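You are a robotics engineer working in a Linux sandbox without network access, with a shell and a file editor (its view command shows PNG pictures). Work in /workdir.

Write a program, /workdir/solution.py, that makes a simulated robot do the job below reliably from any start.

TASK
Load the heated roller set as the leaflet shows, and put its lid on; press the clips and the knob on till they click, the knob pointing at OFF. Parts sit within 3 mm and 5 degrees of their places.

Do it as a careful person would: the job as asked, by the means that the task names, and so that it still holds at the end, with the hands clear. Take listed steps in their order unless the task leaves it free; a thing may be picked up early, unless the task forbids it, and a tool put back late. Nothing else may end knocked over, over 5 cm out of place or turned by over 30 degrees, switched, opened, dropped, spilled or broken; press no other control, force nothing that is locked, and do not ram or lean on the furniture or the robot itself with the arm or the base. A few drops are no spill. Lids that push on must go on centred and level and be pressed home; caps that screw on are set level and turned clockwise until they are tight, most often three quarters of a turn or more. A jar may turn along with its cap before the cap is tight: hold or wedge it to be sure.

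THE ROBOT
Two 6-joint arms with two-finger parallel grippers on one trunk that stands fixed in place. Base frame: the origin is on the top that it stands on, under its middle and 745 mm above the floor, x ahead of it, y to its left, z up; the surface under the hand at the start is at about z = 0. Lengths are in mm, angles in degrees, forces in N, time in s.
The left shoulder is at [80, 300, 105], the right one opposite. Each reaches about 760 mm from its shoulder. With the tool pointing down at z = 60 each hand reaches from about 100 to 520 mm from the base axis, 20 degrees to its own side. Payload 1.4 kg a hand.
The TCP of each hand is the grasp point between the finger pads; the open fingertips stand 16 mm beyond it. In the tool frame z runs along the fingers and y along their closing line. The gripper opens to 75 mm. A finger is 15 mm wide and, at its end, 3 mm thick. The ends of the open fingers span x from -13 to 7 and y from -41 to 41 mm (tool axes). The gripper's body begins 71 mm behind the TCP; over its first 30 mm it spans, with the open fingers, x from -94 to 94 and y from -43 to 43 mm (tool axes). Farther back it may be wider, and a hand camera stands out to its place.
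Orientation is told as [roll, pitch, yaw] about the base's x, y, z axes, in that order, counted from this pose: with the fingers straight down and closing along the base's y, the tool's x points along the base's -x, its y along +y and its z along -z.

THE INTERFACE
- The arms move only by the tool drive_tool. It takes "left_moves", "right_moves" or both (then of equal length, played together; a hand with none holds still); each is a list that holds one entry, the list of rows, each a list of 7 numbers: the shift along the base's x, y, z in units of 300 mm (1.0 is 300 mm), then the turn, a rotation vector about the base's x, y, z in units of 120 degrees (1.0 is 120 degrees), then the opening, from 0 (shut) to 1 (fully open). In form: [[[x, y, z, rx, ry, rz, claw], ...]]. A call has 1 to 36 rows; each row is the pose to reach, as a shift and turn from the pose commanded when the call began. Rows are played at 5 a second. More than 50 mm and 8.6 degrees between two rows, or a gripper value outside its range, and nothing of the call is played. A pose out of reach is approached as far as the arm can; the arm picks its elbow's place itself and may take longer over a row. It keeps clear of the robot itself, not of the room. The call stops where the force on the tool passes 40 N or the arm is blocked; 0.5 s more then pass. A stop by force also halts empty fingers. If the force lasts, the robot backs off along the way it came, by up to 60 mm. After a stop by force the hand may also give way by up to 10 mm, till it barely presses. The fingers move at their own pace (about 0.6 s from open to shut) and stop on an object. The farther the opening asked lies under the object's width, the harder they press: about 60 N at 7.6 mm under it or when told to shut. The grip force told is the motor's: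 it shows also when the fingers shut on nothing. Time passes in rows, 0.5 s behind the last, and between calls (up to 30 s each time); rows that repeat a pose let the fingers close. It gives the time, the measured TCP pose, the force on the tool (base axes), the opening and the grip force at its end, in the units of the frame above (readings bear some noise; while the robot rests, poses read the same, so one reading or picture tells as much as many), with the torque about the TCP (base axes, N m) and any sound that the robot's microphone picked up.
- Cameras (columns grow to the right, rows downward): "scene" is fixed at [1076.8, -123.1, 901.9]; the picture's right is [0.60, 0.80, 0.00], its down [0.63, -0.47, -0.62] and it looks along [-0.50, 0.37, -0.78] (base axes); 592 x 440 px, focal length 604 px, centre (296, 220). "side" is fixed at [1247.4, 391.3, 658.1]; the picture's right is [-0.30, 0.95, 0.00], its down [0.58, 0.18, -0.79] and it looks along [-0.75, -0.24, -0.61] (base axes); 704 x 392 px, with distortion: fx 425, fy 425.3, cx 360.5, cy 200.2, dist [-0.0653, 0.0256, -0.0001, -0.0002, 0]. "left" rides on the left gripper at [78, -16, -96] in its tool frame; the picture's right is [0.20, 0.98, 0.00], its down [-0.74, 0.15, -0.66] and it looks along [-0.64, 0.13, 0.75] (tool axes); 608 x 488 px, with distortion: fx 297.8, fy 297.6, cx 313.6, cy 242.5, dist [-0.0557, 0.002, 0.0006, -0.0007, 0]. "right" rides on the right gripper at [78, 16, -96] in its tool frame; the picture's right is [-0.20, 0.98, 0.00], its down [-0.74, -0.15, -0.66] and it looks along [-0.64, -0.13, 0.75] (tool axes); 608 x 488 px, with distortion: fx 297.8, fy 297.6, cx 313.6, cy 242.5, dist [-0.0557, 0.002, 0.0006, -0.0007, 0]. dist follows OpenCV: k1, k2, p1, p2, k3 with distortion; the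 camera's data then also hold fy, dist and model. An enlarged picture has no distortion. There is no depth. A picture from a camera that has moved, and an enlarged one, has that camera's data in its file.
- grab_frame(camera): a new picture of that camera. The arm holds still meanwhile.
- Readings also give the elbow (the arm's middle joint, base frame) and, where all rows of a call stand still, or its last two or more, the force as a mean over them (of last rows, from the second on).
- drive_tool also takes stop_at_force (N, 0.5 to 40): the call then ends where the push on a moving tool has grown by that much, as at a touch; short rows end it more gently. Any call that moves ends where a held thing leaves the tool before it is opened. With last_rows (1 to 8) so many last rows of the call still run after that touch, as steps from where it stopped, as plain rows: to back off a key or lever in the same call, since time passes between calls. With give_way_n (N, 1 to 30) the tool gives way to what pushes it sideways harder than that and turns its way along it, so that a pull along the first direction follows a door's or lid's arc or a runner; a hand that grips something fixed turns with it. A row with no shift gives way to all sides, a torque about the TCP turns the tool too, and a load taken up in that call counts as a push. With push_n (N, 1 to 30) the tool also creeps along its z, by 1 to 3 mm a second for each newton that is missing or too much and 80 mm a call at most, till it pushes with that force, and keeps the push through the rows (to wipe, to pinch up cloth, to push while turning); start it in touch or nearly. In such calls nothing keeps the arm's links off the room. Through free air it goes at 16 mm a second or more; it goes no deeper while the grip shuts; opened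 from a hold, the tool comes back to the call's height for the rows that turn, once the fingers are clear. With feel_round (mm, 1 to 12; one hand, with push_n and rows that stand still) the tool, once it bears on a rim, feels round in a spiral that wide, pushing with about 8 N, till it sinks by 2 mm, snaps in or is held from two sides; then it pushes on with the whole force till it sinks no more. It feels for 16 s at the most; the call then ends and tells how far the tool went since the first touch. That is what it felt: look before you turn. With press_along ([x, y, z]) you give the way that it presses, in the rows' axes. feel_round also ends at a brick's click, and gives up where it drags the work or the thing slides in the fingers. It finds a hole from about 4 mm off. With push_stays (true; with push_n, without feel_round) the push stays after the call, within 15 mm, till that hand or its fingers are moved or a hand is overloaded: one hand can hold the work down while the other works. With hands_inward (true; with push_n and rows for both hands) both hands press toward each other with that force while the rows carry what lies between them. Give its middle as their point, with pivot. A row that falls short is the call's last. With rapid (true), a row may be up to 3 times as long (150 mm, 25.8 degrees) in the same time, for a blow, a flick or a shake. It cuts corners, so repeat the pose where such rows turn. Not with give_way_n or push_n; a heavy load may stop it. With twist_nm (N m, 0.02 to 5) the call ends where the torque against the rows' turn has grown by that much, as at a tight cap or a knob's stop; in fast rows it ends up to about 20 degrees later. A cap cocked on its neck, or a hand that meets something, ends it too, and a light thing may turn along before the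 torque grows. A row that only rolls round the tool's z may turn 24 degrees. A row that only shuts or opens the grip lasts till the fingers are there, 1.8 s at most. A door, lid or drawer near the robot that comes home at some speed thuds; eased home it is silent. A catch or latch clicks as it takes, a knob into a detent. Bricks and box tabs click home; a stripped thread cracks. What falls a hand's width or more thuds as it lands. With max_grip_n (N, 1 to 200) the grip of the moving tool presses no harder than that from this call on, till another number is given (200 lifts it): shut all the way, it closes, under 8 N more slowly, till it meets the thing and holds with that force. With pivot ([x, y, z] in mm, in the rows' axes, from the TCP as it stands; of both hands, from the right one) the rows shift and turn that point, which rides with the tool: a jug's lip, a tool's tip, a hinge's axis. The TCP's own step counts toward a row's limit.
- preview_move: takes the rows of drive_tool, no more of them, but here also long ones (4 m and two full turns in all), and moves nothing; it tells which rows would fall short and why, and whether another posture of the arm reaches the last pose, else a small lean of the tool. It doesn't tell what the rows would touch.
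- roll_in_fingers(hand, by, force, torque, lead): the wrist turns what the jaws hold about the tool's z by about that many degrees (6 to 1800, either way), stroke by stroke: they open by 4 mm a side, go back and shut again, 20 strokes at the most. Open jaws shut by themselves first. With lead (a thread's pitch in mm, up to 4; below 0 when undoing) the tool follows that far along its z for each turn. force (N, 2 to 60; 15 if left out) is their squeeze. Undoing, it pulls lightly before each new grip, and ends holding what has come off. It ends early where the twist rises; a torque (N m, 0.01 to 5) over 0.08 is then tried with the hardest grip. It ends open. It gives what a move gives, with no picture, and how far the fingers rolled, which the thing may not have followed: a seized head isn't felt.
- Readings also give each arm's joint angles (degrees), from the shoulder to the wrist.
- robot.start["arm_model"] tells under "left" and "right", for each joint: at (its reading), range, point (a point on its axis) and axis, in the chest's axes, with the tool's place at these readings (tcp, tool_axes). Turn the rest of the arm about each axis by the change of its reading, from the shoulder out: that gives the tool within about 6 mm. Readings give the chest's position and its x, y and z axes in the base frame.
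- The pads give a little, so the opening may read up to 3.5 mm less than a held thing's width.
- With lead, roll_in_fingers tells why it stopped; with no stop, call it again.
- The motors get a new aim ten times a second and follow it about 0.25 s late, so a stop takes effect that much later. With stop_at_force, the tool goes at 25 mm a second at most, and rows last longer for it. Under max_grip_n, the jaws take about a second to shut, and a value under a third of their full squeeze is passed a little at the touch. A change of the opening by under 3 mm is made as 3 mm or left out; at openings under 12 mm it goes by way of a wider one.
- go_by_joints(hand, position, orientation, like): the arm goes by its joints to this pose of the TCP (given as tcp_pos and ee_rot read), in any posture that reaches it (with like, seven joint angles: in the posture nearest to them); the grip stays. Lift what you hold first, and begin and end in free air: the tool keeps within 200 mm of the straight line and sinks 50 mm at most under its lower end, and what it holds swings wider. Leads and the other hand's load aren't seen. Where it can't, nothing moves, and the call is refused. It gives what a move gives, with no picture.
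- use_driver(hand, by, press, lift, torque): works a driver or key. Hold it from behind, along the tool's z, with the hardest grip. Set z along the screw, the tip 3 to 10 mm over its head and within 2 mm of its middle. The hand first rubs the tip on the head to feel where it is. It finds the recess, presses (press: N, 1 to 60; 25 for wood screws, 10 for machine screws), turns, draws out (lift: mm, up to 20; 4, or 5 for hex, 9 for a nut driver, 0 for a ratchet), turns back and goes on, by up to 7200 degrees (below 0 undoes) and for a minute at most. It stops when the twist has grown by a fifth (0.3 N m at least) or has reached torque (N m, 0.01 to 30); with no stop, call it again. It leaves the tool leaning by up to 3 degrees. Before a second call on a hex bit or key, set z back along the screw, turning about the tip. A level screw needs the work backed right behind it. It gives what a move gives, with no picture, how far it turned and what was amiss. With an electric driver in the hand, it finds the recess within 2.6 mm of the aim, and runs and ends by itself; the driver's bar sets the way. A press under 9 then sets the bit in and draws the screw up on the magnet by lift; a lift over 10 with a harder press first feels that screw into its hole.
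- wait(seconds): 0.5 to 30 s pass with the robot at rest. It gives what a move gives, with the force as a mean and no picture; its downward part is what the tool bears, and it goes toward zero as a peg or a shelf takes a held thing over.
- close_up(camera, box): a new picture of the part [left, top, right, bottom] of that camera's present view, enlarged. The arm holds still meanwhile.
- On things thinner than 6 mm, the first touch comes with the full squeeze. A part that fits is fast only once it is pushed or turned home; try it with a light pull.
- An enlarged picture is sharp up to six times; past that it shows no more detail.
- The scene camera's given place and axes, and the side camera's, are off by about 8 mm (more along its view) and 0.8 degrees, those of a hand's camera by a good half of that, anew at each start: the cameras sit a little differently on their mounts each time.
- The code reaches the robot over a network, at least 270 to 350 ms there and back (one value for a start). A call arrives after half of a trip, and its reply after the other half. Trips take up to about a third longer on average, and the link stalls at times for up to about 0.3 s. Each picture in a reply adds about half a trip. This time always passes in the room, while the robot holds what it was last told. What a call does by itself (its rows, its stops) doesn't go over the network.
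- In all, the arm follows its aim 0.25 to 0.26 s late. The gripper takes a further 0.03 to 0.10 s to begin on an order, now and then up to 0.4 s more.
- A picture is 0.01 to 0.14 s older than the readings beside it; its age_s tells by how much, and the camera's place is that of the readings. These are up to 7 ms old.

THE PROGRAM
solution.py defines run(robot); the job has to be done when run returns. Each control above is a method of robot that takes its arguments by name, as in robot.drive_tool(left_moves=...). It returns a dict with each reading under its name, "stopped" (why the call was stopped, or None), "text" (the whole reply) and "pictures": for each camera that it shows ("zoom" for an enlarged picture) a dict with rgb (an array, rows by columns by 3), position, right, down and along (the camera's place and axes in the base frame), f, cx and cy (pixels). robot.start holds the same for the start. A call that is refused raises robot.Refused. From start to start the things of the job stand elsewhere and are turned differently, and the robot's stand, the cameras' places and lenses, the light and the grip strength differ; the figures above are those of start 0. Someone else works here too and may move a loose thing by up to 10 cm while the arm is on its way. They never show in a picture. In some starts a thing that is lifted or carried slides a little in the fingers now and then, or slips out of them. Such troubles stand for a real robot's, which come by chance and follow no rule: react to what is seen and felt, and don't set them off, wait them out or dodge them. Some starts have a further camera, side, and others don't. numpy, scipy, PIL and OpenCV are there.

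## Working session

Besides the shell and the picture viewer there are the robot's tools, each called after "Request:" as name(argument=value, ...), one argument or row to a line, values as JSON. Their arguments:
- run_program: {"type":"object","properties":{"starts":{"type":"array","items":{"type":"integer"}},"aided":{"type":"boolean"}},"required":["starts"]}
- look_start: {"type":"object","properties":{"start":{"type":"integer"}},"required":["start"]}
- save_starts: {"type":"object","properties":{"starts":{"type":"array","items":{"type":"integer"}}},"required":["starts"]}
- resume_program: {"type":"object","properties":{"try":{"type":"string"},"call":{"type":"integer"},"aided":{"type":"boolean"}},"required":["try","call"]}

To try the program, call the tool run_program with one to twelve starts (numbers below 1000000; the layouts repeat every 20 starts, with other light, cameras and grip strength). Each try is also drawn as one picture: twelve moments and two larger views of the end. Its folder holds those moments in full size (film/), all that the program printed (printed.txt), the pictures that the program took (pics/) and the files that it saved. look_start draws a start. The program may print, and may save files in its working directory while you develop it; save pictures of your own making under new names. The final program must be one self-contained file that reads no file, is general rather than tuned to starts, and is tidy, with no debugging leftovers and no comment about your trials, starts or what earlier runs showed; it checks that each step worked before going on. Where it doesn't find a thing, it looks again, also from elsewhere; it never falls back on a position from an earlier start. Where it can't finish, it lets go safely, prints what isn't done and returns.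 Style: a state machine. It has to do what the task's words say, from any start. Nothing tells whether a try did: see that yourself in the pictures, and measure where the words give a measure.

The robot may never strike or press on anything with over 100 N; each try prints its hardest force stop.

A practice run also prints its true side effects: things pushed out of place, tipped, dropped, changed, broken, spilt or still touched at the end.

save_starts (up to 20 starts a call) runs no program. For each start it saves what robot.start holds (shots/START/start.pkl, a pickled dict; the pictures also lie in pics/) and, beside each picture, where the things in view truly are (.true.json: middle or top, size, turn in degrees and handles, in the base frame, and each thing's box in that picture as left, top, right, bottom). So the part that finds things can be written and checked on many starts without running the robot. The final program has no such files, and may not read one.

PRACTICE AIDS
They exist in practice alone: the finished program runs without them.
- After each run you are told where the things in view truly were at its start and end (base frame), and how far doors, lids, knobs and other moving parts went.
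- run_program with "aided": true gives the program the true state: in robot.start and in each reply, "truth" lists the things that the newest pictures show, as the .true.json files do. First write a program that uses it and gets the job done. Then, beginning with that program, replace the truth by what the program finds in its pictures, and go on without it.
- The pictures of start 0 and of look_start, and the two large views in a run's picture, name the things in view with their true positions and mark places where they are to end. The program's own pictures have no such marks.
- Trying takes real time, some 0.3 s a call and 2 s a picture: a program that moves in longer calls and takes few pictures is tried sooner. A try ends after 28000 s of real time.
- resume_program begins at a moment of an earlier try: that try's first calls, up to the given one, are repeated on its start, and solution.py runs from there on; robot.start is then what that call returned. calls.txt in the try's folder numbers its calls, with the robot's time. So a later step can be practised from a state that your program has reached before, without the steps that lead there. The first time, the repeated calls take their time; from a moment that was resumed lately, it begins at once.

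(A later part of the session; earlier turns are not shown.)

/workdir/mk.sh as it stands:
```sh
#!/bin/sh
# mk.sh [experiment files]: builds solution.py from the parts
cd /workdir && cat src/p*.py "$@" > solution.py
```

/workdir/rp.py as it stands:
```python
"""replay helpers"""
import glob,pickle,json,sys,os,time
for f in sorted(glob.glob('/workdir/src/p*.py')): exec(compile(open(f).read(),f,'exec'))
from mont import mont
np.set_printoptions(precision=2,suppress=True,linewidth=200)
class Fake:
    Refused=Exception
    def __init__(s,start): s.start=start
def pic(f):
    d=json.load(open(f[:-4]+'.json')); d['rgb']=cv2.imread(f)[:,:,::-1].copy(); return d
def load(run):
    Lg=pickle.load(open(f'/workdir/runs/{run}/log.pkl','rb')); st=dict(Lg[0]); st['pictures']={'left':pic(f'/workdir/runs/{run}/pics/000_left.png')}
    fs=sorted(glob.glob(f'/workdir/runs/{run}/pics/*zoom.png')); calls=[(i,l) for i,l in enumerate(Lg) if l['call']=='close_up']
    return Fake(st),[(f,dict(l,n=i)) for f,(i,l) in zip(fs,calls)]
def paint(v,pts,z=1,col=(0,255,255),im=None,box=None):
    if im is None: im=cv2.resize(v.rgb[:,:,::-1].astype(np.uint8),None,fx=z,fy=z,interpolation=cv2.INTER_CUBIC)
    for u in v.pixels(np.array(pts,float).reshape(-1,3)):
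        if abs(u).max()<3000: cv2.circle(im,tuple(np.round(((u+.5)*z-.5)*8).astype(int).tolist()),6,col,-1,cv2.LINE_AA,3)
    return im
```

```bash
cd /workdir && cat src/p5_calibration.py src/p6_pilot.py
```

```text
class Calibration:
    """A Kalman filter for how the true hand, its camera and the heater lie to the readings.

    Each joint is off by a constant, bends under its load and has play. The camera sits
    askew on its mount, the stand sags, and a small rest of error drifts as the arm travels.
    """

    OFFSET, FLEX, PLAY, MOUNT, DRIFT = (slice(k, k + 6) for k in range(0, 30, 6))
    STAND, HEATER = slice(30, 33), slice(33, 36)
    PLAY_TORQUE = np.repeat([0.5, 0.2], 3)
    DRIFT_SIZE = np.repeat([0.45, 0.07], 3)

    def __init__(self, kin, start, heater):
        self.kin, self.heater = kin, heater
        model, picture = start["arm_model"]["left"], start["pictures"]["left"]
        tool_axes = np.array(model["tool_axes"])
        self.mount_place = tool_axes @ (picture["position"] - np.array(start["left_tcp_pos"]))
        self.mount_axes = tool_axes @ self.camera_axes(picture)
        self.x = np.r_[np.zeros(6), 0.03, 0.04, 0.025, 0.23, 0.3, 0.15,
                       0.24, 0.03, 0, 0.15, 0.16, 0.15, np.zeros(12), 0.1, -0.6, -3, 0, 0, 0]
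        self.cov = np.diag(np.r_[0.1, 0.5, 0.6, 2.2, 2.2, 2.2, 0.03, 0.02, 0.02, 0.06, 0.12, 0.05,
                                 np.full(6, 0.06), 4, 4, 4, 0.4, 0.4, 0.4, self.DRIFT_SIZE,
                                 0.3, 0.4, 3, 50, 50, 5] ** 2)
        self.last_q = None

    @staticmethod
    def camera_axes(picture):
        return np.array([picture["right"], picture["down"], picture["along"]], float).T

    def reported_tool(self, picture):
        """The tool pose that the robot read when it took a picture."""
        axes = self.camera_axes(picture) @ self.mount_axes.T
        return np.array(picture["position"]) - axes @ self.mount_place, axes

    def joint_error(self, load):
        return (self.x[self.OFFSET] + self.x[self.FLEX] * load
                + self.x[self.PLAY] * np.tanh(load / self.PLAY_TORQUE))

    def stand(self):
        """The turn and shift from the arm's own frame to the world."""
        lean_x, lean_y, height = self.x[self.STAND]
        axes = spin([lean_x, lean_y, 0])
        return axes, self.kin.base - axes @ self.kin.base + height * Z

    def tool(self, q, load=None):
        """The true tool pose at joint readings; without a load the arm is taken as at ease."""
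        load = self.kin.weight(q) if load is None else load
        place, axes = self.kin.pose(q + self.joint_error(load))
        lean, shift = self.stand()
        drift = self.x[self.DRIFT]
        return Pose(place @ lean.T + shift + drift[:3], spin(drift[3:]) @ lean @ axes)

    def solve(self, pose):
        """The joint readings for true tool poses, and by how much each is out of reach."""
        lean, shift = self.stand()
        drift = self.x[self.DRIFT]
        true, short = self.kin.solve((pose.place - shift - drift[:3]) @ lean,
                                     (spin(drift[3:]) @ lean).T @ pose.axes, margin=7)
        q = true - self.joint_error(self.kin.weight(true))
        kept = np.clip(q, *(self.kin.limits + [2, -2]).T)
        return kept, short + abs(q - kept).max(-1)

    def place_view(self, view):
        view.tool = self.tool(view.q, view.load)
        mount = self.x[self.MOUNT]
        view.place = view.tool.world(self.mount_place + mount[:3])
        view.axes = view.tool.axes @ spin(mount[3:]) @ self.mount_axes
        x, y, heading = self.x[self.HEATER]
        self.heater.place, self.heater.axes = np.array([x, y, 0]), turn(2, heading)

    def travel(self, q):
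        """Lets the drift fade and renew itself with the way gone since the last picture."""
        if self.last_q is not None:
            keep = np.ones(len(self.x))
            keep[self.DRIFT] = np.exp(-0.1 - norm(q - self.last_q) / 15)
            self.x, self.cov = self.x * keep, self.cov * np.outer(keep, keep)
            self.cov[self.DRIFT, self.DRIFT] += np.diag((1 - keep[self.DRIFT] ** 2)
                                                        * self.DRIFT_SIZE ** 2)
        self.doubt_heater(0.1)
        self.last_q = q

    def doubt_heater(self, mm):
        self.cov[self.HEATER, self.HEATER] += np.diag([1, 1, 0.1]) * mm ** 2

    def motion(self, view):
        """How the state moves the camera against the heater: its shift, then its turn."""
        def about(axis, point):
            return np.r_[np.radians(np.cross(axis, view.place - point)), axis]

        joints = self.kin.jacobian(view.q + self.joint_error(view.load), view.place)
        rest = [*np.eye(6)[:3], *(about(axis, view.tool.place) for axis in (X, Y, Z)),
                about(X, self.kin.base), about(Y, self.kin.base), np.eye(6)[2],
                *-np.eye(6)[:2], -about(Z, self.heater.place)]
        return np.hstack([joints, joints * view.load, joints * np.tanh(view.load / self.PLAY_TORQUE),
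                          np.kron(np.eye(2), view.tool.axes), np.transpose(rest)])

    def update(self, view, things, start=None, widest=12):
        """Fits the state to the heater's edges; tells whether they fit."""
        before, doubt = self.x.copy(), np.linalg.inv(self.cov)
        self.x = before.copy() if start is None else start.copy()
        self.place_view(view)
        cov, fitting = self.cov, 0
        for limit in (widest, 6, 3, 2):
            edges = self.heater.seen_edges(view, things)
            edges = edges[(edges[:, 9] != ANY) | (limit < 4)]
            if len(edges) < 20:
                break
            normals, found, strong = view.measure(edges, limit)
            if strong.sum() < 15:
                break
            own_points = self.heater.local(edges[strong, :3])
            for _ in range(3):
                points = self.heater.world(own_points)
                miss, gradient = view.misses(points, normals[strong], found[strong])
                rows = -twist_rows(points - view.place, gradient) @ self.motion(view)
                weighted = rows.T * edge_weights(miss, gradient, limit)
                cov = np.linalg.inv(doubt + weighted @ rows)
                self.x = before + cov @ weighted @ (rows @ (self.x - before) - miss)
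                self.place_view(view)
            fitting = (abs(miss) < 1 + 0.2 * norm(gradient)).sum() / len(edges) * (limit == 2)
        change = self.x - before
        view.report = (len(edges), round(fitting, 2), round(change @ doubt @ change, 1))
        if fitting < 0.5 or change @ doubt @ change > 40:
            self.x = before
            self.place_view(view)
            return False
        self.cov = cov
        return True


def twist_rows(levers, gradient):
    """How edge distances change as their points shift, and turn about the levers' origin."""
    return np.c_[gradient, np.radians(np.cross(levers, gradient))]


def edge_weights(miss, gradient, reach):
    """Robust weights of edge distances; many samples of one edge count as fewer."""
    noise = np.hypot(max(0.4, reach / 5), 0.15 * norm(gradient))
    return 1 / (noise ** 2 + miss ** 2) / max(1, len(miss) / 80)


def find_heater(view):
    """The heater's rough pose (x, y, heading) from its coloured rings, and how well it fits."""
    cell, half = 4.0, 90
    span = np.arange(-half, half + 1) * cell
    middle = view.place + 200 * view.axes[:, 2] * [1, 1, 0]
    grid = np.dstack([*np.meshgrid(middle[0] + span, middle[1] + span, indexing="ij"),
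                      np.full((len(span),) * 2, Heater.DECK)])
    seen = view.sample(view.colours * view.free[..., None], view.pixels(grid))
    rings = cv2.blur(seen, (7, 7)) - cv2.blur(seen, (15, 15))
    margin, best = 45, (0, None)
    rings = np.pad(rings, [(margin, margin), (margin, margin), (0, 0)])
    middle_post = Heater.POSTS.mean((0, 1))
    for scale in (0.88, 1, 1.14):
        for heading in range(-180, 180, 5):
            offsets = (Heater.POSTS - middle_post) @ turn(2, heading).T * scale / cell
            score = sum(rings[i:i + len(span), j:j + len(span), size] for size in range(3)
                        for i, j, _ in margin + np.round(offsets[size]).astype(int)) / 12
            if score.max() > best[0]:
                spot = grid.reshape(-1, 3)[score.argmax()] - turn(2, heading) @ middle_post
                best = (score.max(), np.r_[spot[:2], heading])
    return best


def align_rings(calibration, view, things):
    """A state near the present one at which the rings' colours fall on the rings."""
    heater, marks, sizes, signs = calibration.heater, [], [], []
    for size, row in enumerate(Heater.POSTS):
        for post in row:
            for step, sign in ((-4, 1), (4, -0.7)):
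                marks.append(circle(post, Heater.RING_RADII[size] + step, 10, size)[:, :3])
                sizes += [size] * 10
                signs += [sign] * 10
    marks = np.vstack(marks)
    seen = ~shaded(marks, heater.local(view.place), heater.solids, -0.5)
    marks = heater.world(marks)
    seen &= heater.in_sight(marks, view, things)
    if seen.sum() < 30:
        return None
    levers, sizes, signs = marks[seen] - view.place, np.array(sizes)[seen], np.array(signs)[seen]
    motion = calibration.motion(view)
    spread = motion @ calibration.cov @ motion.T
    root = np.linalg.cholesky(spread)
    colours = cv2.GaussianBlur(view.colours * view.free[..., None], (0, 0), 2)
    random, mean, cov = np.random.default_rng(0), np.zeros(6), np.eye(6)
    for count in (900, 500, 300, 200, 200, 200, 200, 200):
        draws = random.multivariate_normal(mean, cov, count)
        twists = (draws @ root.T)[:, None]
        moved = view.place + levers - twists[..., :3] - np.cross(np.radians(twists[..., 3:]), levers)
        values = view.sample(colours, view.pixels(moved))[:, np.arange(len(sizes)), sizes]
        kept = draws[np.argsort(0.5 * (draws ** 2).sum(1) - values @ signs)[:20]]
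        mean, cov = kept.mean(0), 1.3 * np.cov(kept.T) + 0.001 * np.eye(6)
    return calibration.x + calibration.cov @ motion.T @ np.linalg.solve(spread, root @ mean)


class Hand(Pose):
    """The gripper's shape in tool axes, and its true pose."""

    # Sections through a finger: z, least x, greatest x, thickness.
    FINGER = np.array([[16, -5, 5, 3], [11, -9, 6, 4], [6, -13, 6.5, 5.2], [-4, -22, 8, 7.7],
                       [-15, -31, 9.5, 10.5], [-28, -41, 11, 14], [-42, -52, 13, 17.5],
                       [-62, -90, 16, 23]])
    LENS, CAMERA = np.array([-0.64, 0.13, 0.75]), np.array([86, -17.5, -105])

    def finger(self, opening, side):
        return np.array([[[x, side * (opening / 2 + y), z] for y in (0, thickness)
                          for x in np.linspace(least, most, 4)]
                         for z, least, most, thickness in self.FINGER])

    def outlines(self, opening):
        """Convex bodies that hide the scene from the hand's camera."""
        fingers = [self.finger(opening, side) for side in (-1, 1)]
        body = np.array(list(product((-90, 18), (-62, 62), (-60, -90))))
        pieces = [finger[span] for finger in fingers for span in (slice(0, 4), slice(3, 8))]
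        return [self.world(piece.reshape(-1, 3)) for piece in pieces + [body]]

    def spheres(self, opening):
        """Middles, radii, and how much a millimetre of room counts at each."""
        fingers = np.concatenate([self.finger(opening, side) for side in (-1, 1)], 1)
        body = product(np.linspace(-90, 12, 5), np.linspace(-40, 40, 5), (-70, -100))
        cube = np.array(list(product((-11, 0, 11), repeat=3))) @ turn(1, -40).T
        stalk = np.linspace([-5, 0, -125], self.CAMERA, 7)
        groups = [(fingers[:5].reshape(-1, 3), 0, 4), (fingers[5:].reshape(-1, 3), 0, 1),
                  (list(body), 4, 1), (self.CAMERA + cube, 4, 1), (stalk, 7, 1),
                  ([[-44, 0, -125]], 32, 1), ([[-44, 0, -166]], 44, 1)]
        return np.array([[*middle, radius, worth] for middles, radius, worth in groups
                         for middle in middles])


class Pilot:
    """Moves the hand among the things in true poses, and looks at them."""

    ROOM_WANTED = 15.0
    JOINT_SETS = np.array(list(product((0, 1), repeat=6)))

    def __init__(self, robot):
        self.robot, self.arm, self.hand, self.heater = robot, Arm(robot), Hand(), Heater()
        self.kin = self.arm.kin
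        self.calibration = Calibration(self.kin, robot.start, self.heater)
        self.bench = Thing([box((-500, 1500), (-900, 900), (-100, MAT)),
                            cylinder(*self.kin.base[:2], 62, (0, 150)), cylinder(0, 0, 55, (0, 900))])
        self.leaflet = Thing([box((-185, 260), (-400, -120), (0, 110)),
                              box((-185, 260), (-400, -160), (110, 350))])
        self.leaflet.attach(self.heater)
        self.things = []
        self.sync()

    @property
    def held(self):
        return [thing for thing in self.things if thing.carrier is self.hand]

    def sync(self):
        """Brings the hand and all that is carried up to date."""
        self.hand.move_to(self.calibration.tool(self.arm.q, self.arm.load()))
        for thing in self.things + [self.leaflet]:
            if thing.carrier:
                thing.move_to(thing.carrier @ thing.hold)

    def picture(self):
        frame = self.robot.start["pictures"]["left"]["rgb"].shape
        picture = self.robot.close_up(camera="left", box=[0, 0, frame[1], frame[0]])["pictures"]["zoom"]
        self.arm.q = self.arm.sharpen(self.arm.q, *self.calibration.reported_tool(picture), 0.05)
        view = View(picture, self.arm.q, self.arm.load(), self.arm.width)
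        self.calibration.travel(view.q)
        self.place_view(view)
        return view

    def place_view(self, view):
        self.calibration.place_view(view)
        self.sync()
        view.mask(self.hand.outlines(view.width))

    def look(self):
        """Takes a picture and, where it shows the heater, corrects the calibration by it."""
        view, calibration = self.picture(), self.calibration
        view.heater_due = len(self.heater.seen_edges(view, self.things)) > 70
        view.heater_seen = calibration.update(view, self.things, widest=8)
        if view.heater_due and not view.heater_seen:
            cov = calibration.cov.copy()
            calibration.doubt_heater(4)
            start = align_rings(calibration, view, self.things)
            view.heater_seen = calibration.update(view, self.things, start)
            if not view.heater_seen:
                calibration.cov = cov
        self.place_view(view)
        return view

    def shape(self, q, opening, loaded):
        """The spheres of the hand, the forearm and, if loaded, what is held, at joint angles."""
        spheres = self.hand.spheres(opening)
        for thing in self.held if loaded else []:
            skin = thing.hold.world(thing.skin)
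            spheres = np.vstack([spheres, np.c_[skin, np.tile([0, 1.5], (len(skin), 1))]])
        tool = self.calibration.tool(q)
        middles = tool.place[:, None] + spheres[:, :3] @ np.swapaxes(tool.axes, 1, 2)
        joints = self.kin.chain(q)[0]
        forearm = np.linspace(joints[:, 3], joints[:, 2], 4, axis=1)
        return (np.concatenate([middles, forearm], 1), np.r_[spheres[:, 3], 44, 36, 36, 45],
                np.r_[spheres[:, 4], 1, 1, 1, 1])

    def room(self, q, opening=None, loaded=True, skip=()):
        """How far the hand keeps from everything at each row of joint angles, 30 at the most."""
        middles, radii, worth = self.shape(q, self.arm.width if opening is None else opening, loaded)
        shoulder, elbow = np.moveaxis(self.kin.chain(q)[0][:, None, 1:3], 2, 0)
        along = ((middles - shoulder) * (elbow - shoulder)).sum(-1) / self.kin.links[0] ** 2
        gaps = norm(middles - shoulder - np.clip(along, 0, 1)[..., None] * (elbow - shoulder)) - 35
        gaps[:, -4:] = 80
        for thing in [self.bench, self.leaflet] + self.things:
            if thing.carrier is not self.hand and thing not in skip:
                local = thing.local(middles)
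                outside = np.maximum(thing.bounds[0] - local, local - thing.bounds[1]).max(-1)
                near = outside < radii + 30 / worth
                gaps[near] = np.minimum(gaps[near], distances(local[near], thing.solids))
        return np.minimum(((gaps - radii) * worth).min(1), 30)

    def ease(self, q):
        """How comfortable postures are: nothing for a straight wrist and a bent elbow."""
        return -(0.05 * abs(q[..., 4] - 90) + 0.03 * abs(q[..., 5])
                 + 0.5 * np.maximum(0, 48 - q[..., 2]))

    def rate(self, poses, rise, opening, skip=()):
        """Scores poses that the hand comes down to from a rise above; below 0 is no good."""
        (low, short), (high, high_short) = (self.calibration.solve(poses + up * Z) for up in (0, rise))
        fine = (np.maximum(short, high_short) < 0.1) & (np.minimum(low, high)[..., 2] > 34)
        scores = np.full(fine.shape, -100.0)
        if fine.any():
            room = np.minimum(*(self.room(q[fine], opening, False, skip) for q in (low, high)))
            comfort = np.minimum(self.ease(low[fine]), self.ease(high[fine]))
            scores[fine] = np.where(room > 4, np.minimum(room, 22) + 30 + comfort, room - 5)
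        return scores

    def drive(self, rows, push=0 * Z, learn=False):
        stopped = self.arm.follow(rows, push, learn)
        self.sync()
        if stopped:
            raise Interrupted(f"the arm was stopped: {stopped}")

    def raised(self, q, level):
        """A path straight up from q, till the hand and what it holds are above a level."""
        middles, radii, _ = self.shape(q[None], self.arm.width, True)
        rise = max(0, level - (middles[0, :, 2] - radii).min())
        return self.calibration.solve(self.calibration.tool(q) + np.linspace(0, rise, 8)[:, None] * Z)[0]

    def is_clear(self, path):
        """Whether a path has the room wanted, or gains it quickly from its ends."""
        room = self.room(path)
        gone = np.r_[0, np.cumsum(norm(np.diff(self.kin.pose(path)[0], axis=0)))]
        wanted = np.minimum(np.minimum(room[0] + 0.4 * gone, room[-1] + 0.4 * (gone[-1] - gone)),
                            self.ROOM_WANTED)
        return (room > wanted - 1).all()

    def travel(self, goal):
        """Goes to joint angles: up as far as needed, across, and down."""
        if not self.arm.aim_known:
            self.drive(self.arm.paced(self.raised(self.arm.q, 135), 20))
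            self.arm.anchor(self.arm.q)
        home = self.calibration.solve(Pose(self.kin.base + [310, -70, 250], hand_axes(-13, 35)))[0]
        for by_home, level in product((0, 1), (0, 65, 95, 135, 175)):
            up, down = self.raised(self.arm.q, level), self.raised(goal, level)[::-1]
            stops = [up[-1]] + [home] * by_home + [down[0]]
            across = np.vstack([np.linspace(a, b, int(abs(b - a).max() / 3) + 3)
                                for a, b in zip(stops, stops[1:])])
            upright = all(self.room(leg).min() > min(self.room(leg[[end]])[0], 5) - 2
                          for leg, end in ((up, 0), (down, -1)))
            if upright and self.is_clear(across):
                rows = [self.arm.paced(leg, speed, ease=True)
                        for leg, speed in ((up, 25), (across, 40), (down, 22))
                        if abs(leg[-1] - leg[0]).max() > 0.3]
                return self.drive(np.vstack(rows + [goal]), learn=not self.arm.payload)
        raise Interrupted("there is no clear way")

    def go(self, pose):
        self.travel(self.calibration.solve(pose)[0])

    def slide(self, pose, speed=12, push=0 * Z):
        """Goes straight to a pose."""
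        now, shares = self.calibration.tool(self.arm.q), np.linspace(0, 1, 8)[:, None]
        swings = Rotation.from_rotvec(shares * spin_of(pose.axes @ now.axes.T), degrees=True)
        line = Pose(now.place + shares * (pose.place - now.place), swings.as_matrix() @ now.axes)
        self.drive(self.arm.paced(self.calibration.solve(line)[0], speed, ease=True), push)

    def settle(self, pose, point=0 * Z, within=0.6, tries=5):
        """Brings a point on the tool to its place for a pose, by as few joints as will do."""
        care = np.array([1, 1, 0.35, 0.35, 0.35, 0.35])

        def miss(now):
            return care * np.r_[pose.world(point) - now.world(point), spin_of(pose.axes @ now.axes.T)]

        for _ in range(tries):
            if norm(miss(self.hand)[:3]) < within:
                return
            now = self.calibration.tool(self.arm.q)
            true = self.arm.q + self.calibration.joint_error(self.kin.weight(self.arm.q))
            moves = (care[:, None] * self.kin.jacobian(true, now.world(point))) * self.JOINT_SETS[:, None]
            back = np.swapaxes(moves, 1, 2)
            steps = np.linalg.solve(back @ moves + 0.1 * np.eye(6), back @ miss(now)[:, None])
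            scatter = norm(norm(back) * self.arm.SCATTER)
            costs = (norm(miss(now) - (moves @ steps)[..., 0]) ** 2 + 0.3 * scatter ** 2
                     + 0.1 * norm(steps[..., 0]) ** 2)
            self.drive([self.arm.q + steps[costs[1:].argmin() + 1, :, 0]], learn=tries > 1)

    def grip(self, opening):
        self.arm.grip(opening)
        self.sync()

    def look_at(self, target, heading, lean, distance=230):
        """Looks at a point, as nearly from a heading, lean and distance as reach and room allow."""
        changes = np.array(list(product(range(-60, 61, 15), range(-24, 41, 8), (-40, 0, 40, 90))))
        axes = hand_axes(heading + changes[:, 0], lean + changes[:, 1])
        sight = turn(1, 20) @ self.hand.LENS
        spots = self.calibration.mount_place + (distance + changes[:, 2:]) * sight
        q, short = self.calibration.solve(Pose(target - (axes @ spots[..., None])[..., 0], axes))
        order = [i for i in np.argsort(norm(changes / [20, 8, 45])) if short[i] < 0.1]
        for first in range(0, len(order), 30):
            batch = q[order[first:first + 30]]
            roomy = batch[self.room(batch) > 22]
            if len(roomy):
                self.travel(roomy[0])
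                break
        return self.look()
```

```bash
cd /workdir && cat src/p7_task.py exp/log.py sim.py
```

```text
class Job:
    """One part to be put on its seat, which is given in the heater's axes."""

    def __init__(self, make, seat, entry):
        self.make, self.seat, self.entry = make, Pose(seat), entry
        self.name = make().name
        self.failures = 0


class Loader:
    """The state machine. Each state is a method that returns the next one."""

    HOVER = 38.0
    MAX_FAILURES = 6

    def __init__(self, robot):
        self.pilot = Pilot(robot)
        self.arm, self.hand, self.heater = self.pilot.arm, self.pilot.hand, self.pilot.heater
        self.things = self.pilot.things
        self.jobs = (
            [Job(partial(Roller, size), post, 45) for size in range(3)
             for post in Heater.POSTS[size][::-1]]
            + [Job(Clip, slot, 21) for slot in Heater.SLOTS] + [Job(Knob, Heater.SPINDLE, 12)])
        self.part = self.grasp_pose = self.put_pose = None
        self.searches = 0

    @property
    def job(self):
        return self.jobs[0]

    def run(self):
        state = self.find_heater
        while state:
            try:
                state = state()
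            except Interrupted as trouble:
                state = self.count(trouble)

    def count(self, trouble):
        print(f"{self.job.name}: {trouble}")
        self.job.failures += 1
        return self.recover if self.job.failures < self.MAX_FAILURES else None

    def loose(self, name=None):
        return [thing for thing in self.things if isinstance(thing, Part) and not thing.carrier
                and name in (None, thing.name)]

    # Finding things

    def find_heater(self):
        pilot, calibration = self.pilot, self.pilot.calibration
        if self.heater in self.things:
            self.things.remove(self.heater)
        for heading, reach in ((-20, 400), (-20, 340), (5, 400), (-45, 400), (-20, 460)):
            place = pilot.kin.base + turn(2, heading) @ [reach, 0, 190]
            q = calibration.solve(Pose(place, hand_axes(heading, 22)))[0]
            if self.arm.aim_known:
                pilot.drive(self.arm.paced(np.linspace(self.arm.q, q, 10), 35, ease=True))
            else:
                self.arm.anchor(q)
            view = pilot.picture()
            score, rough = find_heater(view)
            if score > 0.15:
                calibration.x[calibration.HEATER] = rough
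                calibration.doubt_heater(30)
                pilot.place_view(view)
                if calibration.update(view, [], align_rings(calibration, view, [])):
                    self.things.append(self.heater)
                    pilot.sync()
                    return self.calibrate
        raise Interrupted("the heater is not to be seen")

    def calibrate(self):
        """Looks at the posts from all sides, which shows how hand and camera truly lie."""
        seen = 0
        for x, heading, lean, distance in ((20, -40, 20, 260), (0, -85, 15, 240), (60, -30, 45, 280),
                                           (90, -10, 55, 230), (0, 10, 25, 250), (-30, 40, 15, 230),
                                           (-70, -10, 5, 230)):
            target = self.heater.world([x, 0, Heater.DECK])
            seen += self.pilot.look_at(target, heading, lean, distance).heater_seen
        if seen < 4:
            raise Interrupted("the heater's rings were not seen well enough")
        return self.search

    def search(self):
        """Looks over the bench till it has seen all the parts that are still to go on."""
        spots = [(480, 280, -70, 10), (630, 280, -55, 30), (320, 240, -70, 0), (240, 240, -90, 0),
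                 (240, 110, -90, 0), (330, 110, -70, 0), (450, 40, -40, 20), (680, 240, -10, 45)]
        swing = (0, 35, -30)[self.searches % 3]
        self.searches += 1
        for x, y, heading, lean in spots:
            view = self.pilot.look_at(np.array([x, y, 30]), heading + swing, lean + abs(swing) / 3)
            self.review(view)
            for job in {job.name: job for job in self.missing()}.values():
                self.discover(view, job.make)
            if not self.missing():
                break
        if not self.loose(self.job.name):
            raise Interrupted("none was found")
        return self.choose

    def missing(self):
        return [job for job in self.jobs
                if len(self.loose(job.name)) < sum(other.name == job.name for other in self.jobs)]

    def discover(self, view, make):
        """Adds the parts of one kind that a view shows standing on the bench."""
        probe, found = make(), []
        tiles = np.array(list(product(range(120, 821, 40), range(-40, 381, 40), [MAT])))
        tiles = tiles[view.shows(tiles + probe.bounds.mean(0)) & (norm(tiles - view.place) < 400)]
        for tile in tiles:
            if probe.hunt(view, tile, 20, 4, probe.SYMMETRY if isinstance(probe, Knob) else 30) > 0.2:
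                found.append((probe.hunt(view, probe.place, 4.5, 1.5, 12), probe + 0))
        for _, pose in sorted(found, key=lambda item: -item[0]):
            part = make()
            part.move_to(pose)
            if all(thing.distances(part.world(part.skin)).min() > -3 for thing in self.things):
                fitting, in_sight = part.fit(view, self.things, reach=3)
                if fitting > 0.7 and in_sight > 0.6:
                    self.things.append(part)

    def locate(self, view, part):
        """Fits a part that rests on the bench; tells whether it is there, or None if hidden."""
        before = part + 0
        if part.axes[2, 2] > 0.9:
            part.move_to(Pose(part.place * [1, 1, 0] + MAT * Z, turn(2, bearing(part.axes[:, 0]))))
        fitting, in_sight = part.fit(view, self.things)
        if fitting > 0.55 and in_sight > 0.35:
            return True
        part.move_to(before)
        return False if in_sight > 0.7 and fitting < 0.35 else None

    def review(self, view):
        """Forgets the loose parts that are no longer where they were; tells whether all are."""
        gone = [part for part in self.loose()
                if norm(part.place - view.place) < 330 and self.locate(view, part) is False]
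        for part in gone:
            self.things.remove(part)
        return not gone

    # Fetching a part

    def choose(self):
        """Picks the part and the grasp that leave most room where it lies and where it goes."""
        if not self.jobs:
            return None
        job, best = self.job, 0
        if not self.loose(job.name):
            return self.search
        probe = job.make()
        leans, spins = np.meshgrid(probe.LEANS, probe.SPINS, indexing="ij")
        grasps = Pose(turn(2, spins) @ probe.GRASP, hand_axes(spins, leans))
        seat = self.heater @ job.seat + probe.SHALLOWEST * Z
        putting = self.pilot.rate(seat @ grasps, job.entry + 14 - probe.SHALLOWEST, probe.width + probe.RELEASE)
        alike = (spins[0][:, None] - spins[0]) % probe.SYMMETRY == 0
        putting = np.where(alike, putting[:, None], -100).max(-1)
        usable = putting > 0
        grasps = Pose(grasps.place[usable], grasps.axes[usable])
        for part in self.loose(job.name):
            taking = self.pilot.rate(part @ grasps, self.HOVER, part.width + 16)
            eyes = (part @ grasps + 15 * Z).world(self.pilot.calibration.mount_place)
            aims = eyes * 0 + part.world(part.bounds.mean(0))
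            hidden = np.any([shaded(other.local(aims), other.local(eyes), other.solids, 6)
                             for other in self.things if other is not part], 0)
            scores = (taking > 0) * (60 + taking + putting[usable] - 0.35 * leans[usable] - 10 * hidden)
            if scores.size and scores.max() > best:
                best, self.part = scores.max(), part
                self.grasp_pose = Pose(grasps.place[scores.argmax()], grasps.axes[scores.argmax()])
        if not best:
            raise Interrupted("none is within reach")
        return self.approach

    def approach(self):
        pilot, part = self.pilot, self.part
        self.arm.opening = part.width + 16
        for rise in (self.HOVER, 0):
            target = part @ self.grasp_pose + rise * Z
            pilot.go(target) if rise else pilot.slide(target)
            view = pilot.look()
            if not self.review(view) or rise and not self.locate(view, part):
                if part in self.things:
                    self.things.remove(part)
                raise Interrupted("things are not where they were")
        return self.grasp

    def grasp(self):
        pilot, part = self.pilot, self.part
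        pilot.settle(part @ self.grasp_pose, within=1.2, tries=3)
        pilot.grip(0)
        if abs(self.arm.width - part.width + 1.5) > 4.5:
            raise Interrupted("the fingers did not close on it")
        part.move_to(self.hand @ self.grasp_pose.inverse())
        part.attach(self.hand)
        pilot.slide(self.hand + 25 * Z)
        return self.carry

    def check_hold(self, view):
        """Measures how the part lies between the fingers."""
        part = self.part
        if self.arm.width > part.width - 7:
            for spread, reach in (([2.5, 1, 2.5, 0.7, 2, part.TWIST], 4), ([6, 1.5, 6, 1, 10, part.TWIST], 10)):
                if part.fit(view, self.things, np.array(spread), self.hand.axes, reach)[0] > 0.55:
                    return part.attach(self.hand)
        raise Interrupted("it is not between the fingers as it should be")

    # Putting it on

    def tool_for(self, height, spin_by):
        """The tool pose that holds the part upright at a height over its seat."""
        return (self.heater @ self.job.seat @ Pose(height * Z, turn(2, spin_by))
                @ self.part.hold.inverse())

    def carry(self):
        pilot, part, job = self.pilot, self.part, self.job
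        spins = np.arange(0, 360, part.SYMMETRY)
        scores = pilot.rate(self.tool_for(part.SHALLOWEST, spins), job.entry + 9 - part.SHALLOWEST,
                            part.width + part.RELEASE)
        if scores.max() < 0:
            raise Interrupted("it cannot be put on as it is held")
        self.spin = spins[scores.argmax()]
        over = self.tool_for(job.entry + 25, self.spin)
        back = over.axes[:, 2] * [1, 1, 0]
        pilot.go(over + -100 * back * norm(back))
        view = pilot.look()
        self.check_hold(view)
        if not view.heater_seen and not pilot.look_at(self.heater.world([0, 0, 50]), -20, 25).heater_seen:
            raise Interrupted("the heater is not where it was")
        return self.align

    def align(self):
        pilot, part, job = self.pilot, self.part, self.job
        pilot.go(self.tool_for(job.entry + 9, self.spin))
        self.check_hold(pilot.look())
        pilot.settle(self.tool_for(job.entry + 3.5, self.spin), part.hold.place)
        return self.insert

    def insert(self):
        pilot, part, job = self.pilot, self.part, self.job
        self.arm.clicked = False
        heights = np.arange(part.DEEPEST, part.SHALLOWEST + 1, 2.0)
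        poses = self.tool_for(0, self.spin) + heights[:, None] * Z
        roomy = pilot.rate(poses, 0, part.width + part.RELEASE) > 0
        height = heights[roomy][0] if roomy.any() else part.SHALLOWEST
        pilot.settle(self.tool_for(job.entry - 5, self.spin), part.hold.place, tries=1)
        pilot.slide(self.tool_for(height, self.spin), speed=8)
        pilot.calibration.doubt_heater(0.3)
        off = (self.heater @ job.seat).local(part.place)
        print('inserted', off, height)
        if norm(off[:2]) > 4 or off[2] > job.entry - 5:
            raise Interrupted("it did not go on")
        if isinstance(part, Knob):
            self.push_home(self.tool_for(0, self.spin))
        return self.release

    def push_home(self, pose):
        """Presses toward a pose, harder and harder, till it clicks."""
        q = self.pilot.calibration.solve(pose)[0]
        for force in (6, 12, 18, 24, 30, 36):
            if self.arm.clicked or self.hand.place[2] < pose.place[2] - 5:
                break
            self.pilot.drive([q], -force * Z)
            print('pushed', force, self.arm.force, pose.local(self.hand.place), self.arm.clicked)
        self.pilot.drive([self.arm.q])

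    def release(self):
        pilot, part, job = self.pilot, self.part, self.job
        pilot.grip(self.arm.width + part.RELEASE + 1.5)
        part.move_to(self.heater @ job.seat)
        part.attach(self.heater)
        pilot.drive(self.arm.paced(pilot.raised(self.arm.q, part.place[2] + part.bounds[1, 2] + 15), 12))
        return self.press if isinstance(part, Clip) and not self.arm.clicked else self.verify

    def press(self):
        pilot, part = self.pilot, self.part
        axes = self.heater.axes @ hand_axes(0, 11)
        tip = 16 * Z
        top = (self.heater @ self.job.seat).world([0, 0, part.bounds[1, 2] - 3])
        pose = Pose(top - axes @ tip, axes)
        self.arm.opening = 6
        pilot.go(pose + 20 * Z)
        view = pilot.look()
        print('loose', part.fit(view, self.things, np.array([1.5, 1.5, 4, 1.5, 1.5, 3])), (self.heater @ self.job.seat).local(part.place))
        pilot.settle(pose + 14 * Z, tip, within=0.8)
        pilot.slide(pose, speed=6)
        self.push_home(pose)
        pilot.slide(pose + 25 * Z)
        return self.verify

    def verify(self):
        pilot, part, job = self.pilot, self.part, self.job
        seat = self.heater @ job.seat
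        view = pilot.look_at(part.world(part.bounds.mean(0)), bearing(self.hand.axes[:, 2]), 30, 170)
        fitting, in_sight = part.fit(view, self.things, np.array([1.5, 1.5, 4, 1.5, 1.5, 3]))
        print("verify", job.name, fitting, in_sight, (self.heater @ job.seat).local(part.place))
        self.jobs.pop(0)
        return self.choose

    def recover(self):
        return None


def run(robot):
    Loader(robot).run()


import pickle, time, traceback
np.set_printoptions(precision=1, suppress=True, linewidth=200)
class Logged:
    def __init__(s, robot):
        s.r = robot; s.start = robot.start; s.Refused = robot.Refused; s.time = 0
        s.log = [dict({k: v for k, v in robot.start.items() if k != 'pictures'}, call='start')]
    def __getattr__(s, name):
        def call(**k):
            r = getattr(s.r, name)(**k)
            d = {a: b for a, b in r.items() if a != 'pictures'}; d['call'] = name; d['args'] = k
            s.log.append(d); s.time = r.get('time', s.time)
            if r.get('stopped'): print('STOPPED', len(s.log) - 1, r['stopped'])
            for line in r.get('text', '').split('\n'):
                if any(w in line for w in ('sound', 'click', 'thud', 'hear')): print('SOUND', len(s.log) - 1, line)
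            return r
        return call
    def save(s): pickle.dump(s.log, open('log.pkl', 'wb'))
STATES = 'find_heater calibrate search choose approach grasp carry align insert release verify recover press'.split()
def traced(robot, cls=None):
    cls = cls or Loader
    for name in [n for n in STATES if hasattr(cls, n)]:
        def wrapped(self, f=getattr(cls, name), name=name):
            print('[%d %.0fs] %s' % (len(robot.log) - 1, robot.time, name), flush=True); return f(self)
        wrapped.__name__ = name; setattr(cls, name, wrapped)
_fit = Part.fit
def fit(self, view, *a, **k):
    b = self.place.copy(); r = _fit(self, view, *a, **k)
    if self.carrier or (r[0] < .7 and r[1] > .35 and self in a[0]): print('    fit', self.name, self.place, '%.2f %.2f' % r, 'moved', self.place - b)
    return r
Part.fit = fit
_look = Pilot.look
def look(self):
    v = _look(self); print('  look #%d' % (len(self.robot.log) - 1), 'due' * v.heater_due, 'seen' * v.heater_seen, *map(float, v.report), 'at', self.hand.place, 'lean %.0f' % np.degrees(np.arccos(-self.hand.axes[2, 2])), 'heading %.0f' % bearing(self.hand.axes[:, 2]))
    self.robot.log[-1].update(q=v.q, load=v.load, width=v.width, x=self.calibration.x.copy(), cov=self.calibration.cov.astype(np.float32), things=[(type(t).__name__, getattr(t, 'colour', 0), t.place.copy(), t.axes.copy(), type(t.carrier).__name__) for t in self.things])
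    return v
Pilot.look = look
def run(robot):
    robot = Logged(robot); traced(robot)
    try: Loader(robot).run()
    except Exception: traceback.print_exc(); print(traceback.format_exc())
    finally: robot.save()
"""rough offline mock: python3 sim.py START [exp files]"""
from rp import *
COL=[(120,70,170),(235,100,140),(50,170,165)]
class Refused(Exception): pass
class Sim:
    Refused=Refused
    def __init__(s,n):
        s.start=pickle.load(open(f'/workdir/shots/{n}/start.pkl','rb')); s.rng=np.random.default_rng(n); s.t=0; s.pics=0; s.calls=0
        s.arm=Arm(s); s.kin=s.arm.kin; s.q=s.arm.q.copy(); s.aim=s.q.copy(); s.cmd=Pose(*s.kin.pose(s.q)); s.width=75.
        s.H=Heater(); s.C=Calibration(s.kin,s.start,s.H); sd=np.sqrt(np.diag(s.C.cov)); sd[24:30]=0; s.C.x=s.C.x+0.7*sd*s.rng.normal(size=36)
        T=[t for f in glob.glob(f'/workdir/shots/{n}/pics/*.true.json') for t in json.load(open(f))['things']]
        h=[t for t in T if 'heater' in t['name']][0]; s.C.x[33:]=[*h['centre'][:2],wrap(h['yaw']-180)]; s.H.move_to(Pose([*h['centre'][:2],0],turn(2,wrap(h['yaw']-180))))
        s.parts=[]; s.H.place[0]+=float(os.environ.get('DX',0)); s.C.x[33]=s.H.place[0]
        def add(p,x,y,a=0): p.move_to(s.H@Pose([x,y,MAT],turn(2,a))); s.parts.append(p)
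        for i in range(3):
            for j in range(4): add(Roller((i+j)%3),-205-66*i,-58+66*j)
        for i in range(4): add(Clip(),-60+60*i,145,(-5,6,-8,5)[i])
        add(Knob(),-125,145,-40)
        if 'Lid' in globals(): add(Lid(),275,40,90)
        s.hand=Hand(); s.held=None; s.sound=''; s.worst=99
    def true(s):
        s.load=s.kin.weight(s.q)-Arm.STIFFNESS*(s.aim-s.q); s.hand.move_to(s.C.tool(s.q,s.load))
        if s.held: s.held.move_to(s.hand@s.held.hold)
    def step(s,aim,lag=True):
        s.aim,aim=aim,aim-(Arm.LAG_ROWS*(aim-s.aim) if lag else 0); g=Arm.FRICTION_PER_LOAD*abs(s.kin.weight(s.q)); q=np.clip(s.q,aim-Arm.FRICTION[0]-g,aim+Arm.FRICTION[1]+g)
        s.q=q+(abs(q-s.q)>.03)*np.minimum(Arm.SCATTER*.5,abs(q-s.q))*s.rng.normal(size=6); s.true()
        sp=s.hand.spheres(s.width); P=s.hand.world(sp[:,:3])
        for t in [s.H]+s.parts:
            if t is not s.held:
                d=(t.distances(P)-sp[:,3]).min()
                if d<-1 and d<s.worst-1: print('   SIM touch',getattr(t,'name','heater'),t.place,round(d,1),'call',s.calls); s.worst=d
    def rep(s):
        s.calls+=1; d={k:v for k,v in s.start.items() if k!='pictures'}; p,R=s.kin.pose(s.q); s.worst=99
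        d.update({'left_tcp_pos':list(np.round(p,1)),'left_joint angles':list(np.round(np.insert(s.q,2,0),1)),'time':s.t,'text':s.sound,'left_gripper_width':s.width,'stopped':None}); s.sound=''; return d
    def grip(s,w):
        if s.held and w>s.width+1:
            p=s.held; s.held=None; l=s.H.local(p.place); seats=np.vstack([Heater.POSTS.reshape(-1,3),Heater.SLOTS,Heater.SPINDLE,[38,0,51]]); k=norm((seats-l)[:,:2]).argmin()
            print('   SIM released',p.name,'off',l-seats[k],'tilt %.1f'%np.degrees(np.arccos(p.axes[2,2])),'yaw %.1f'%bearing(s.H.axes.T@p.axes[:,0]),'t %.0f'%s.t)
            if norm((seats[k]-l)[:2])<4: p.move_to(s.H@Pose(seats[k]))
            else: p.move_to(Pose(p.place*[1,1,0]+MAT*Z,turn(2,bearing(p.axes[:,0]))))
        if not s.held and w<s.width:
            for p in s.parts:
                if p.distances(s.hand.world([[0,0,k] for k in (0,5,10)])).min()<0 and w<p.width:
                    s.held=p; p.attach(s.hand); y=p.hold.world([0,0,p.GRASP[2]])[1]; p.hold.place[1]-=y; print('   SIM grasp',p.name,s.H.local(p.place),'side %.1f'%y,'lean %.0f'%np.degrees(np.arccos(-s.hand.axes[2,2])),'heading %.0f'%bearing(s.hand.axes[:,2]))
        s.width=max(w,s.held.width-1.5 if s.held else 0)
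    def drive_tool(s,left_moves,**k):
        r=np.array(left_moves[0]); assert 1<=len(r)<=36; pr=np.zeros(7); c0=s.cmd
        for w in r:
            assert norm(w[:3]-pr[:3])*300<=50 and norm(spin_of(spin(w[3:6]*120)@spin(pr[3:6]*120).T))<=8.6 and 0<=w[6]<=1; pr=w
            s.cmd=Pose(c0.place+w[:3]*300,spin(w[3:6]*120)@c0.axes); s.grip(w[6]*75); s.step(s.kin.solve(s.cmd.place,s.cmd.axes)[0])
        s.t+=len(r)*.2+.85; return s.rep()
    def go_by_joints(s,hand,position,orientation,**k):
        s.cmd=Pose(position,Rotation.from_euler('xyz',orientation,degrees=True).as_matrix()@turn(1,180)); s.step(s.kin.solve(s.cmd.place,s.cmd.axes)[0],False); s.t+=1.5; return s.rep()
    def wait(s,seconds): s.t+=seconds; return s.rep()
    def close_up(s,camera,box):
        s.true(); s.pics+=1; s.t+=.5; K=2
        v=View(dict(rgb=np.zeros((486*K,608*K,3)),f=262.7*K,cx=313.9*K,cy=242.3*K),s.q,s.load,s.width); s.C.place_view(v); im=np.full((486*K,608*K,3),(130,133,140),np.uint8)
        def hull(P,c):
            P=np.array(P,float).reshape(-1,3); z=(P-v.place)@v.axes[:,2]
            if z.max()<12: return
            if z.min()<10:
                a,b=P[z>=10],P[z<10]; za,zb=z[z>=10],z[z<10]; P=np.vstack([a,(a[:,None]+(b-a[:,None])*((za[:,None]-10)/(za[:,None]-zb))[...,None]).reshape(-1,3)])
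            cv2.fillConvexPoly(im,cv2.convexHull(np.int32(np.round(v.pixels(P)*4))),tuple(int(x) for x in c),shift=2)
        def cyl(t,c,r,z0,z1,col): hull(t.world(np.vstack([circle(np.array([c[0],c[1],z]),r,40,0)[:,:3] for z in (z0,z1)])),col)
        def bx(t,x,y,z,col): hull(t.world(np.array(list(product(x,y,z)))),col)
        bx(s.H,(-155,155),(-95,95),(9,51),(225,220,205)); bx(s.H,(-70,146),(-83,83),(51,51),(160,162,170)); cyl(s.H,Heater.SPINDLE,8.3,51.4,51.4,(90,90,95)); items=[]
        for size in range(3):
            for p in Heater.POSTS[size]:
                cyl(s.H,p,Heater.RING_RADII[size],51.2,51.2,COL[size])
                if not any(norm(t.place-s.H.world(p))<1 for t in s.parts): items.append((s.H.world(p),lambda p=p,size=size:cyl(s.H,p,Heater.POST_RADII[size],51,95,(190,185,180))))
        def draw(t):
            if isinstance(t,Roller):
                c=np.array(COL[t.colour]); cyl(t,(0,0),t.radius,0,4,c*.7); cyl(t,(0,0),t.radius-1.2,4,58,c*.7); cyl(t,(0,0),t.radius,58,62,c*.7)
                if t.local(v.place)[2]>62: cyl(t,(0,0),t.radius,62,62,c); cyl(t,(0,0),3,62,62,(250,250,250))
            elif isinstance(t,Clip):
                for a,b in zip(Clip.PROFILE[:3],Clip.PROFILE[1:4]): hull(t.world([[x*k,y,z] for x,z in (a,b) for k in (-1,1) for y in (-12,12)]),(30,30,32))
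            elif isinstance(t,Knob): cyl(t,(0,0),13.2,0,18,(60,60,62)); bx(t,(1.3,13),(-1.2,1.2),(18,18),(230,230,230))
            else:
                old=im.copy(); hx,hy=t.bounds[1,:2]; bx(t,(-hx,hx),(-hy,hy),(0,74),(150,110,190)); im[:]=cv2.addWeighted(old,.65,im,.35,0); cyl(t,(0,0),8.5,74,90,(90,50,130)); cyl(t,(0,0),11,90,96,(110,65,160))
        items+=[(t.place,lambda t=t:draw(t)) for t in s.parts]
        for _,f in sorted(items,key=lambda i:-norm((i[0]-v.place)[:2])): f()
        for o in s.hand.outlines(s.width): hull(o,(45,43,42))
        im=cv2.resize(im,(608,486),interpolation=cv2.INTER_AREA); im=np.clip(im+s.rng.normal(0,2,im.shape),0,255).astype(np.uint8); cv2.imwrite('/tmp/dry/%03d.png'%s.pics,im[:,:,::-1])
        p,R=s.kin.pose(s.q); A=R@s.C.mount_axes; s.calls+=1
        return dict(stopped=None,text='',pictures=dict(zoom=dict(rgb=im,f=262.7,cx=313.9,cy=242.3,position=list(p+R@s.C.mount_place),right=A[:,0],down=A[:,1],along=A[:,2])))
if __name__=='__main__':
    os.makedirs('/tmp/dry',exist_ok=True); sim=Sim(int(sys.argv[1]))
    for f in sys.argv[2:]: exec(compile(open(f).read(),f,'exec'))
    os.chdir('/tmp/dry'); t0=time.process_time(); run(sim); print('sim time %.0f pics %d calls %d cpu %.0f'%(sim.t,sim.pics,sim.calls,time.process_time()-t0))
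```

```bash
cd /workdir && ./mk.sh exp/log.py; DX=15 python3 sim.py 15 exp/log.py > /tmp/o.txt; grep -v "look #" /tmp/o.txt | grep -v "    fit" | tail -70
```

```text
[251 468s] release
   SIM released clip off [-0.9  2.   5.7] tilt 0.7 yaw 0.5 t 468
[253 471s] press
loose (np.float64(1.0), np.float64(0.7954545454545454)) [-0.7 -0.1  1. ]
   SIM touch clip [447.   70.   51.2] -2.9 call 257
   SIM touch clip [447.   70.   51.2] -5.1 call 257
   SIM touch clip [447.   70.   51.2] -3.6 call 258
   SIM touch clip [447.   70.   51.2] -5.6 call 258
pushed 6 [-0.6  0.1  0.7] [3.8 1.9 2.7] False
   SIM touch clip [447.   70.   51.2] -7.7 call 259
pushed 12 [-0.6  0.1  0.7] [ 5.5  1.4 15.8] False
   SIM touch heater [565. 142.   0.] -1.2 call 260
   SIM touch clip [447.   70.   51.2] -7.1 call 260
   SIM touch heater [565. 142.   0.] -2.0 call 261
   SIM touch clip [447.   70.   51.2] -6.0 call 261
   SIM touch clip [447.   70.   51.2] -7.8 call 261
[262 488s] verify
verify clip 1.0 0.6590909090909091 [-0.5 -0.   0.3]
[264 491s] choose
[264 491s] approach
[268 500s] grasp
   SIM grasp clip [  0. 145.   9.] side 0.2 lean 20 heading 5
[272 507s] carry
[274 512s] align
[279 521s] insert
inserted [-0.2 -0.2  6.5] 6.0
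[281 525s] release
   SIM released clip off [ 0.5 -0.3  6.3] tilt 0.5 yaw 0.3 t 525
   SIM touch clip [447.  104.   51.2] -1.0 call 282
[283 528s] press
loose (np.float64(1.0), np.float64(0.5681818181818182)) [-0.3  0.   0.6]
   SIM touch clip [447.  104.   51.2] -3.4 call 287
   SIM touch clip [447.  104.   51.2] -2.9 call 288
   SIM touch clip [447.  104.   51.2] -4.6 call 288
pushed 6 [-0.6  0.1  0.7] [3.4 1.9 2.1] False
   SIM touch clip [447.  104.   51.2] -8.0 call 289
pushed 12 [-0.6  0.1  0.7] [ 5.5  1.8 14.1] False
   SIM touch clip [447.  104.   51.2] -8.2 call 290
   SIM touch heater [565. 142.   0.] -1.4 call 291
   SIM touch clip [447.  104.   51.2] -7.5 call 291
[292 546s] verify
verify clip 1.0 0.6590909090909091 [-0.3  0.1  0.2]
[294 549s] choose
[294 549s] approach
[298 557s] grasp
   SIM grasp clip [ 60. 145.   9.] side -0.1 lean 36 heading -9
[300 561s] carry
[302 566s] align
[307 575s] insert
inserted [ 1.6 -1.1  7.3] 6.0
[309 579s] release
   SIM released clip off [ 2.5 -1.1  7.1] tilt 0.5 yaw 0.3 t 579
[311 582s] press
loose (np.float64(1.0), np.float64(0.5681818181818182)) [-0.2  0.   0.6]
   SIM touch clip [447.  138.   51.2] -2.6 call 315
   SIM touch clip [447.  138.   51.2] -4.3 call 315
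   SIM touch clip [447.  138.   51.2] -4.2 call 316
   SIM touch clip [447.  138.   51.2] -6.8 call 316
pushed 6 [-0.6  0.1  0.7] [4.7 2.  2.8] False
   SIM touch clip [447.  138.   51.2] -5.5 call 317
   SIM touch clip [447.  138.   51.2] -7.8 call 317
pushed 12 [-0.6  0.1  0.7] [3.7 1.1 9.3] False
   SIM touch clip [447.  138.   51.2] -7.8 call 318
   SIM touch clip [447.  138.   51.2] -7.3 call 319
[320 600s] verify
verify clip 1.0 0.6590909090909091 [0.  0.1 0. ]
[322 603s] choose
clip: none is within reach
[322 603s] recover
sim time 604 pics 90 calls 322 cpu 21
```

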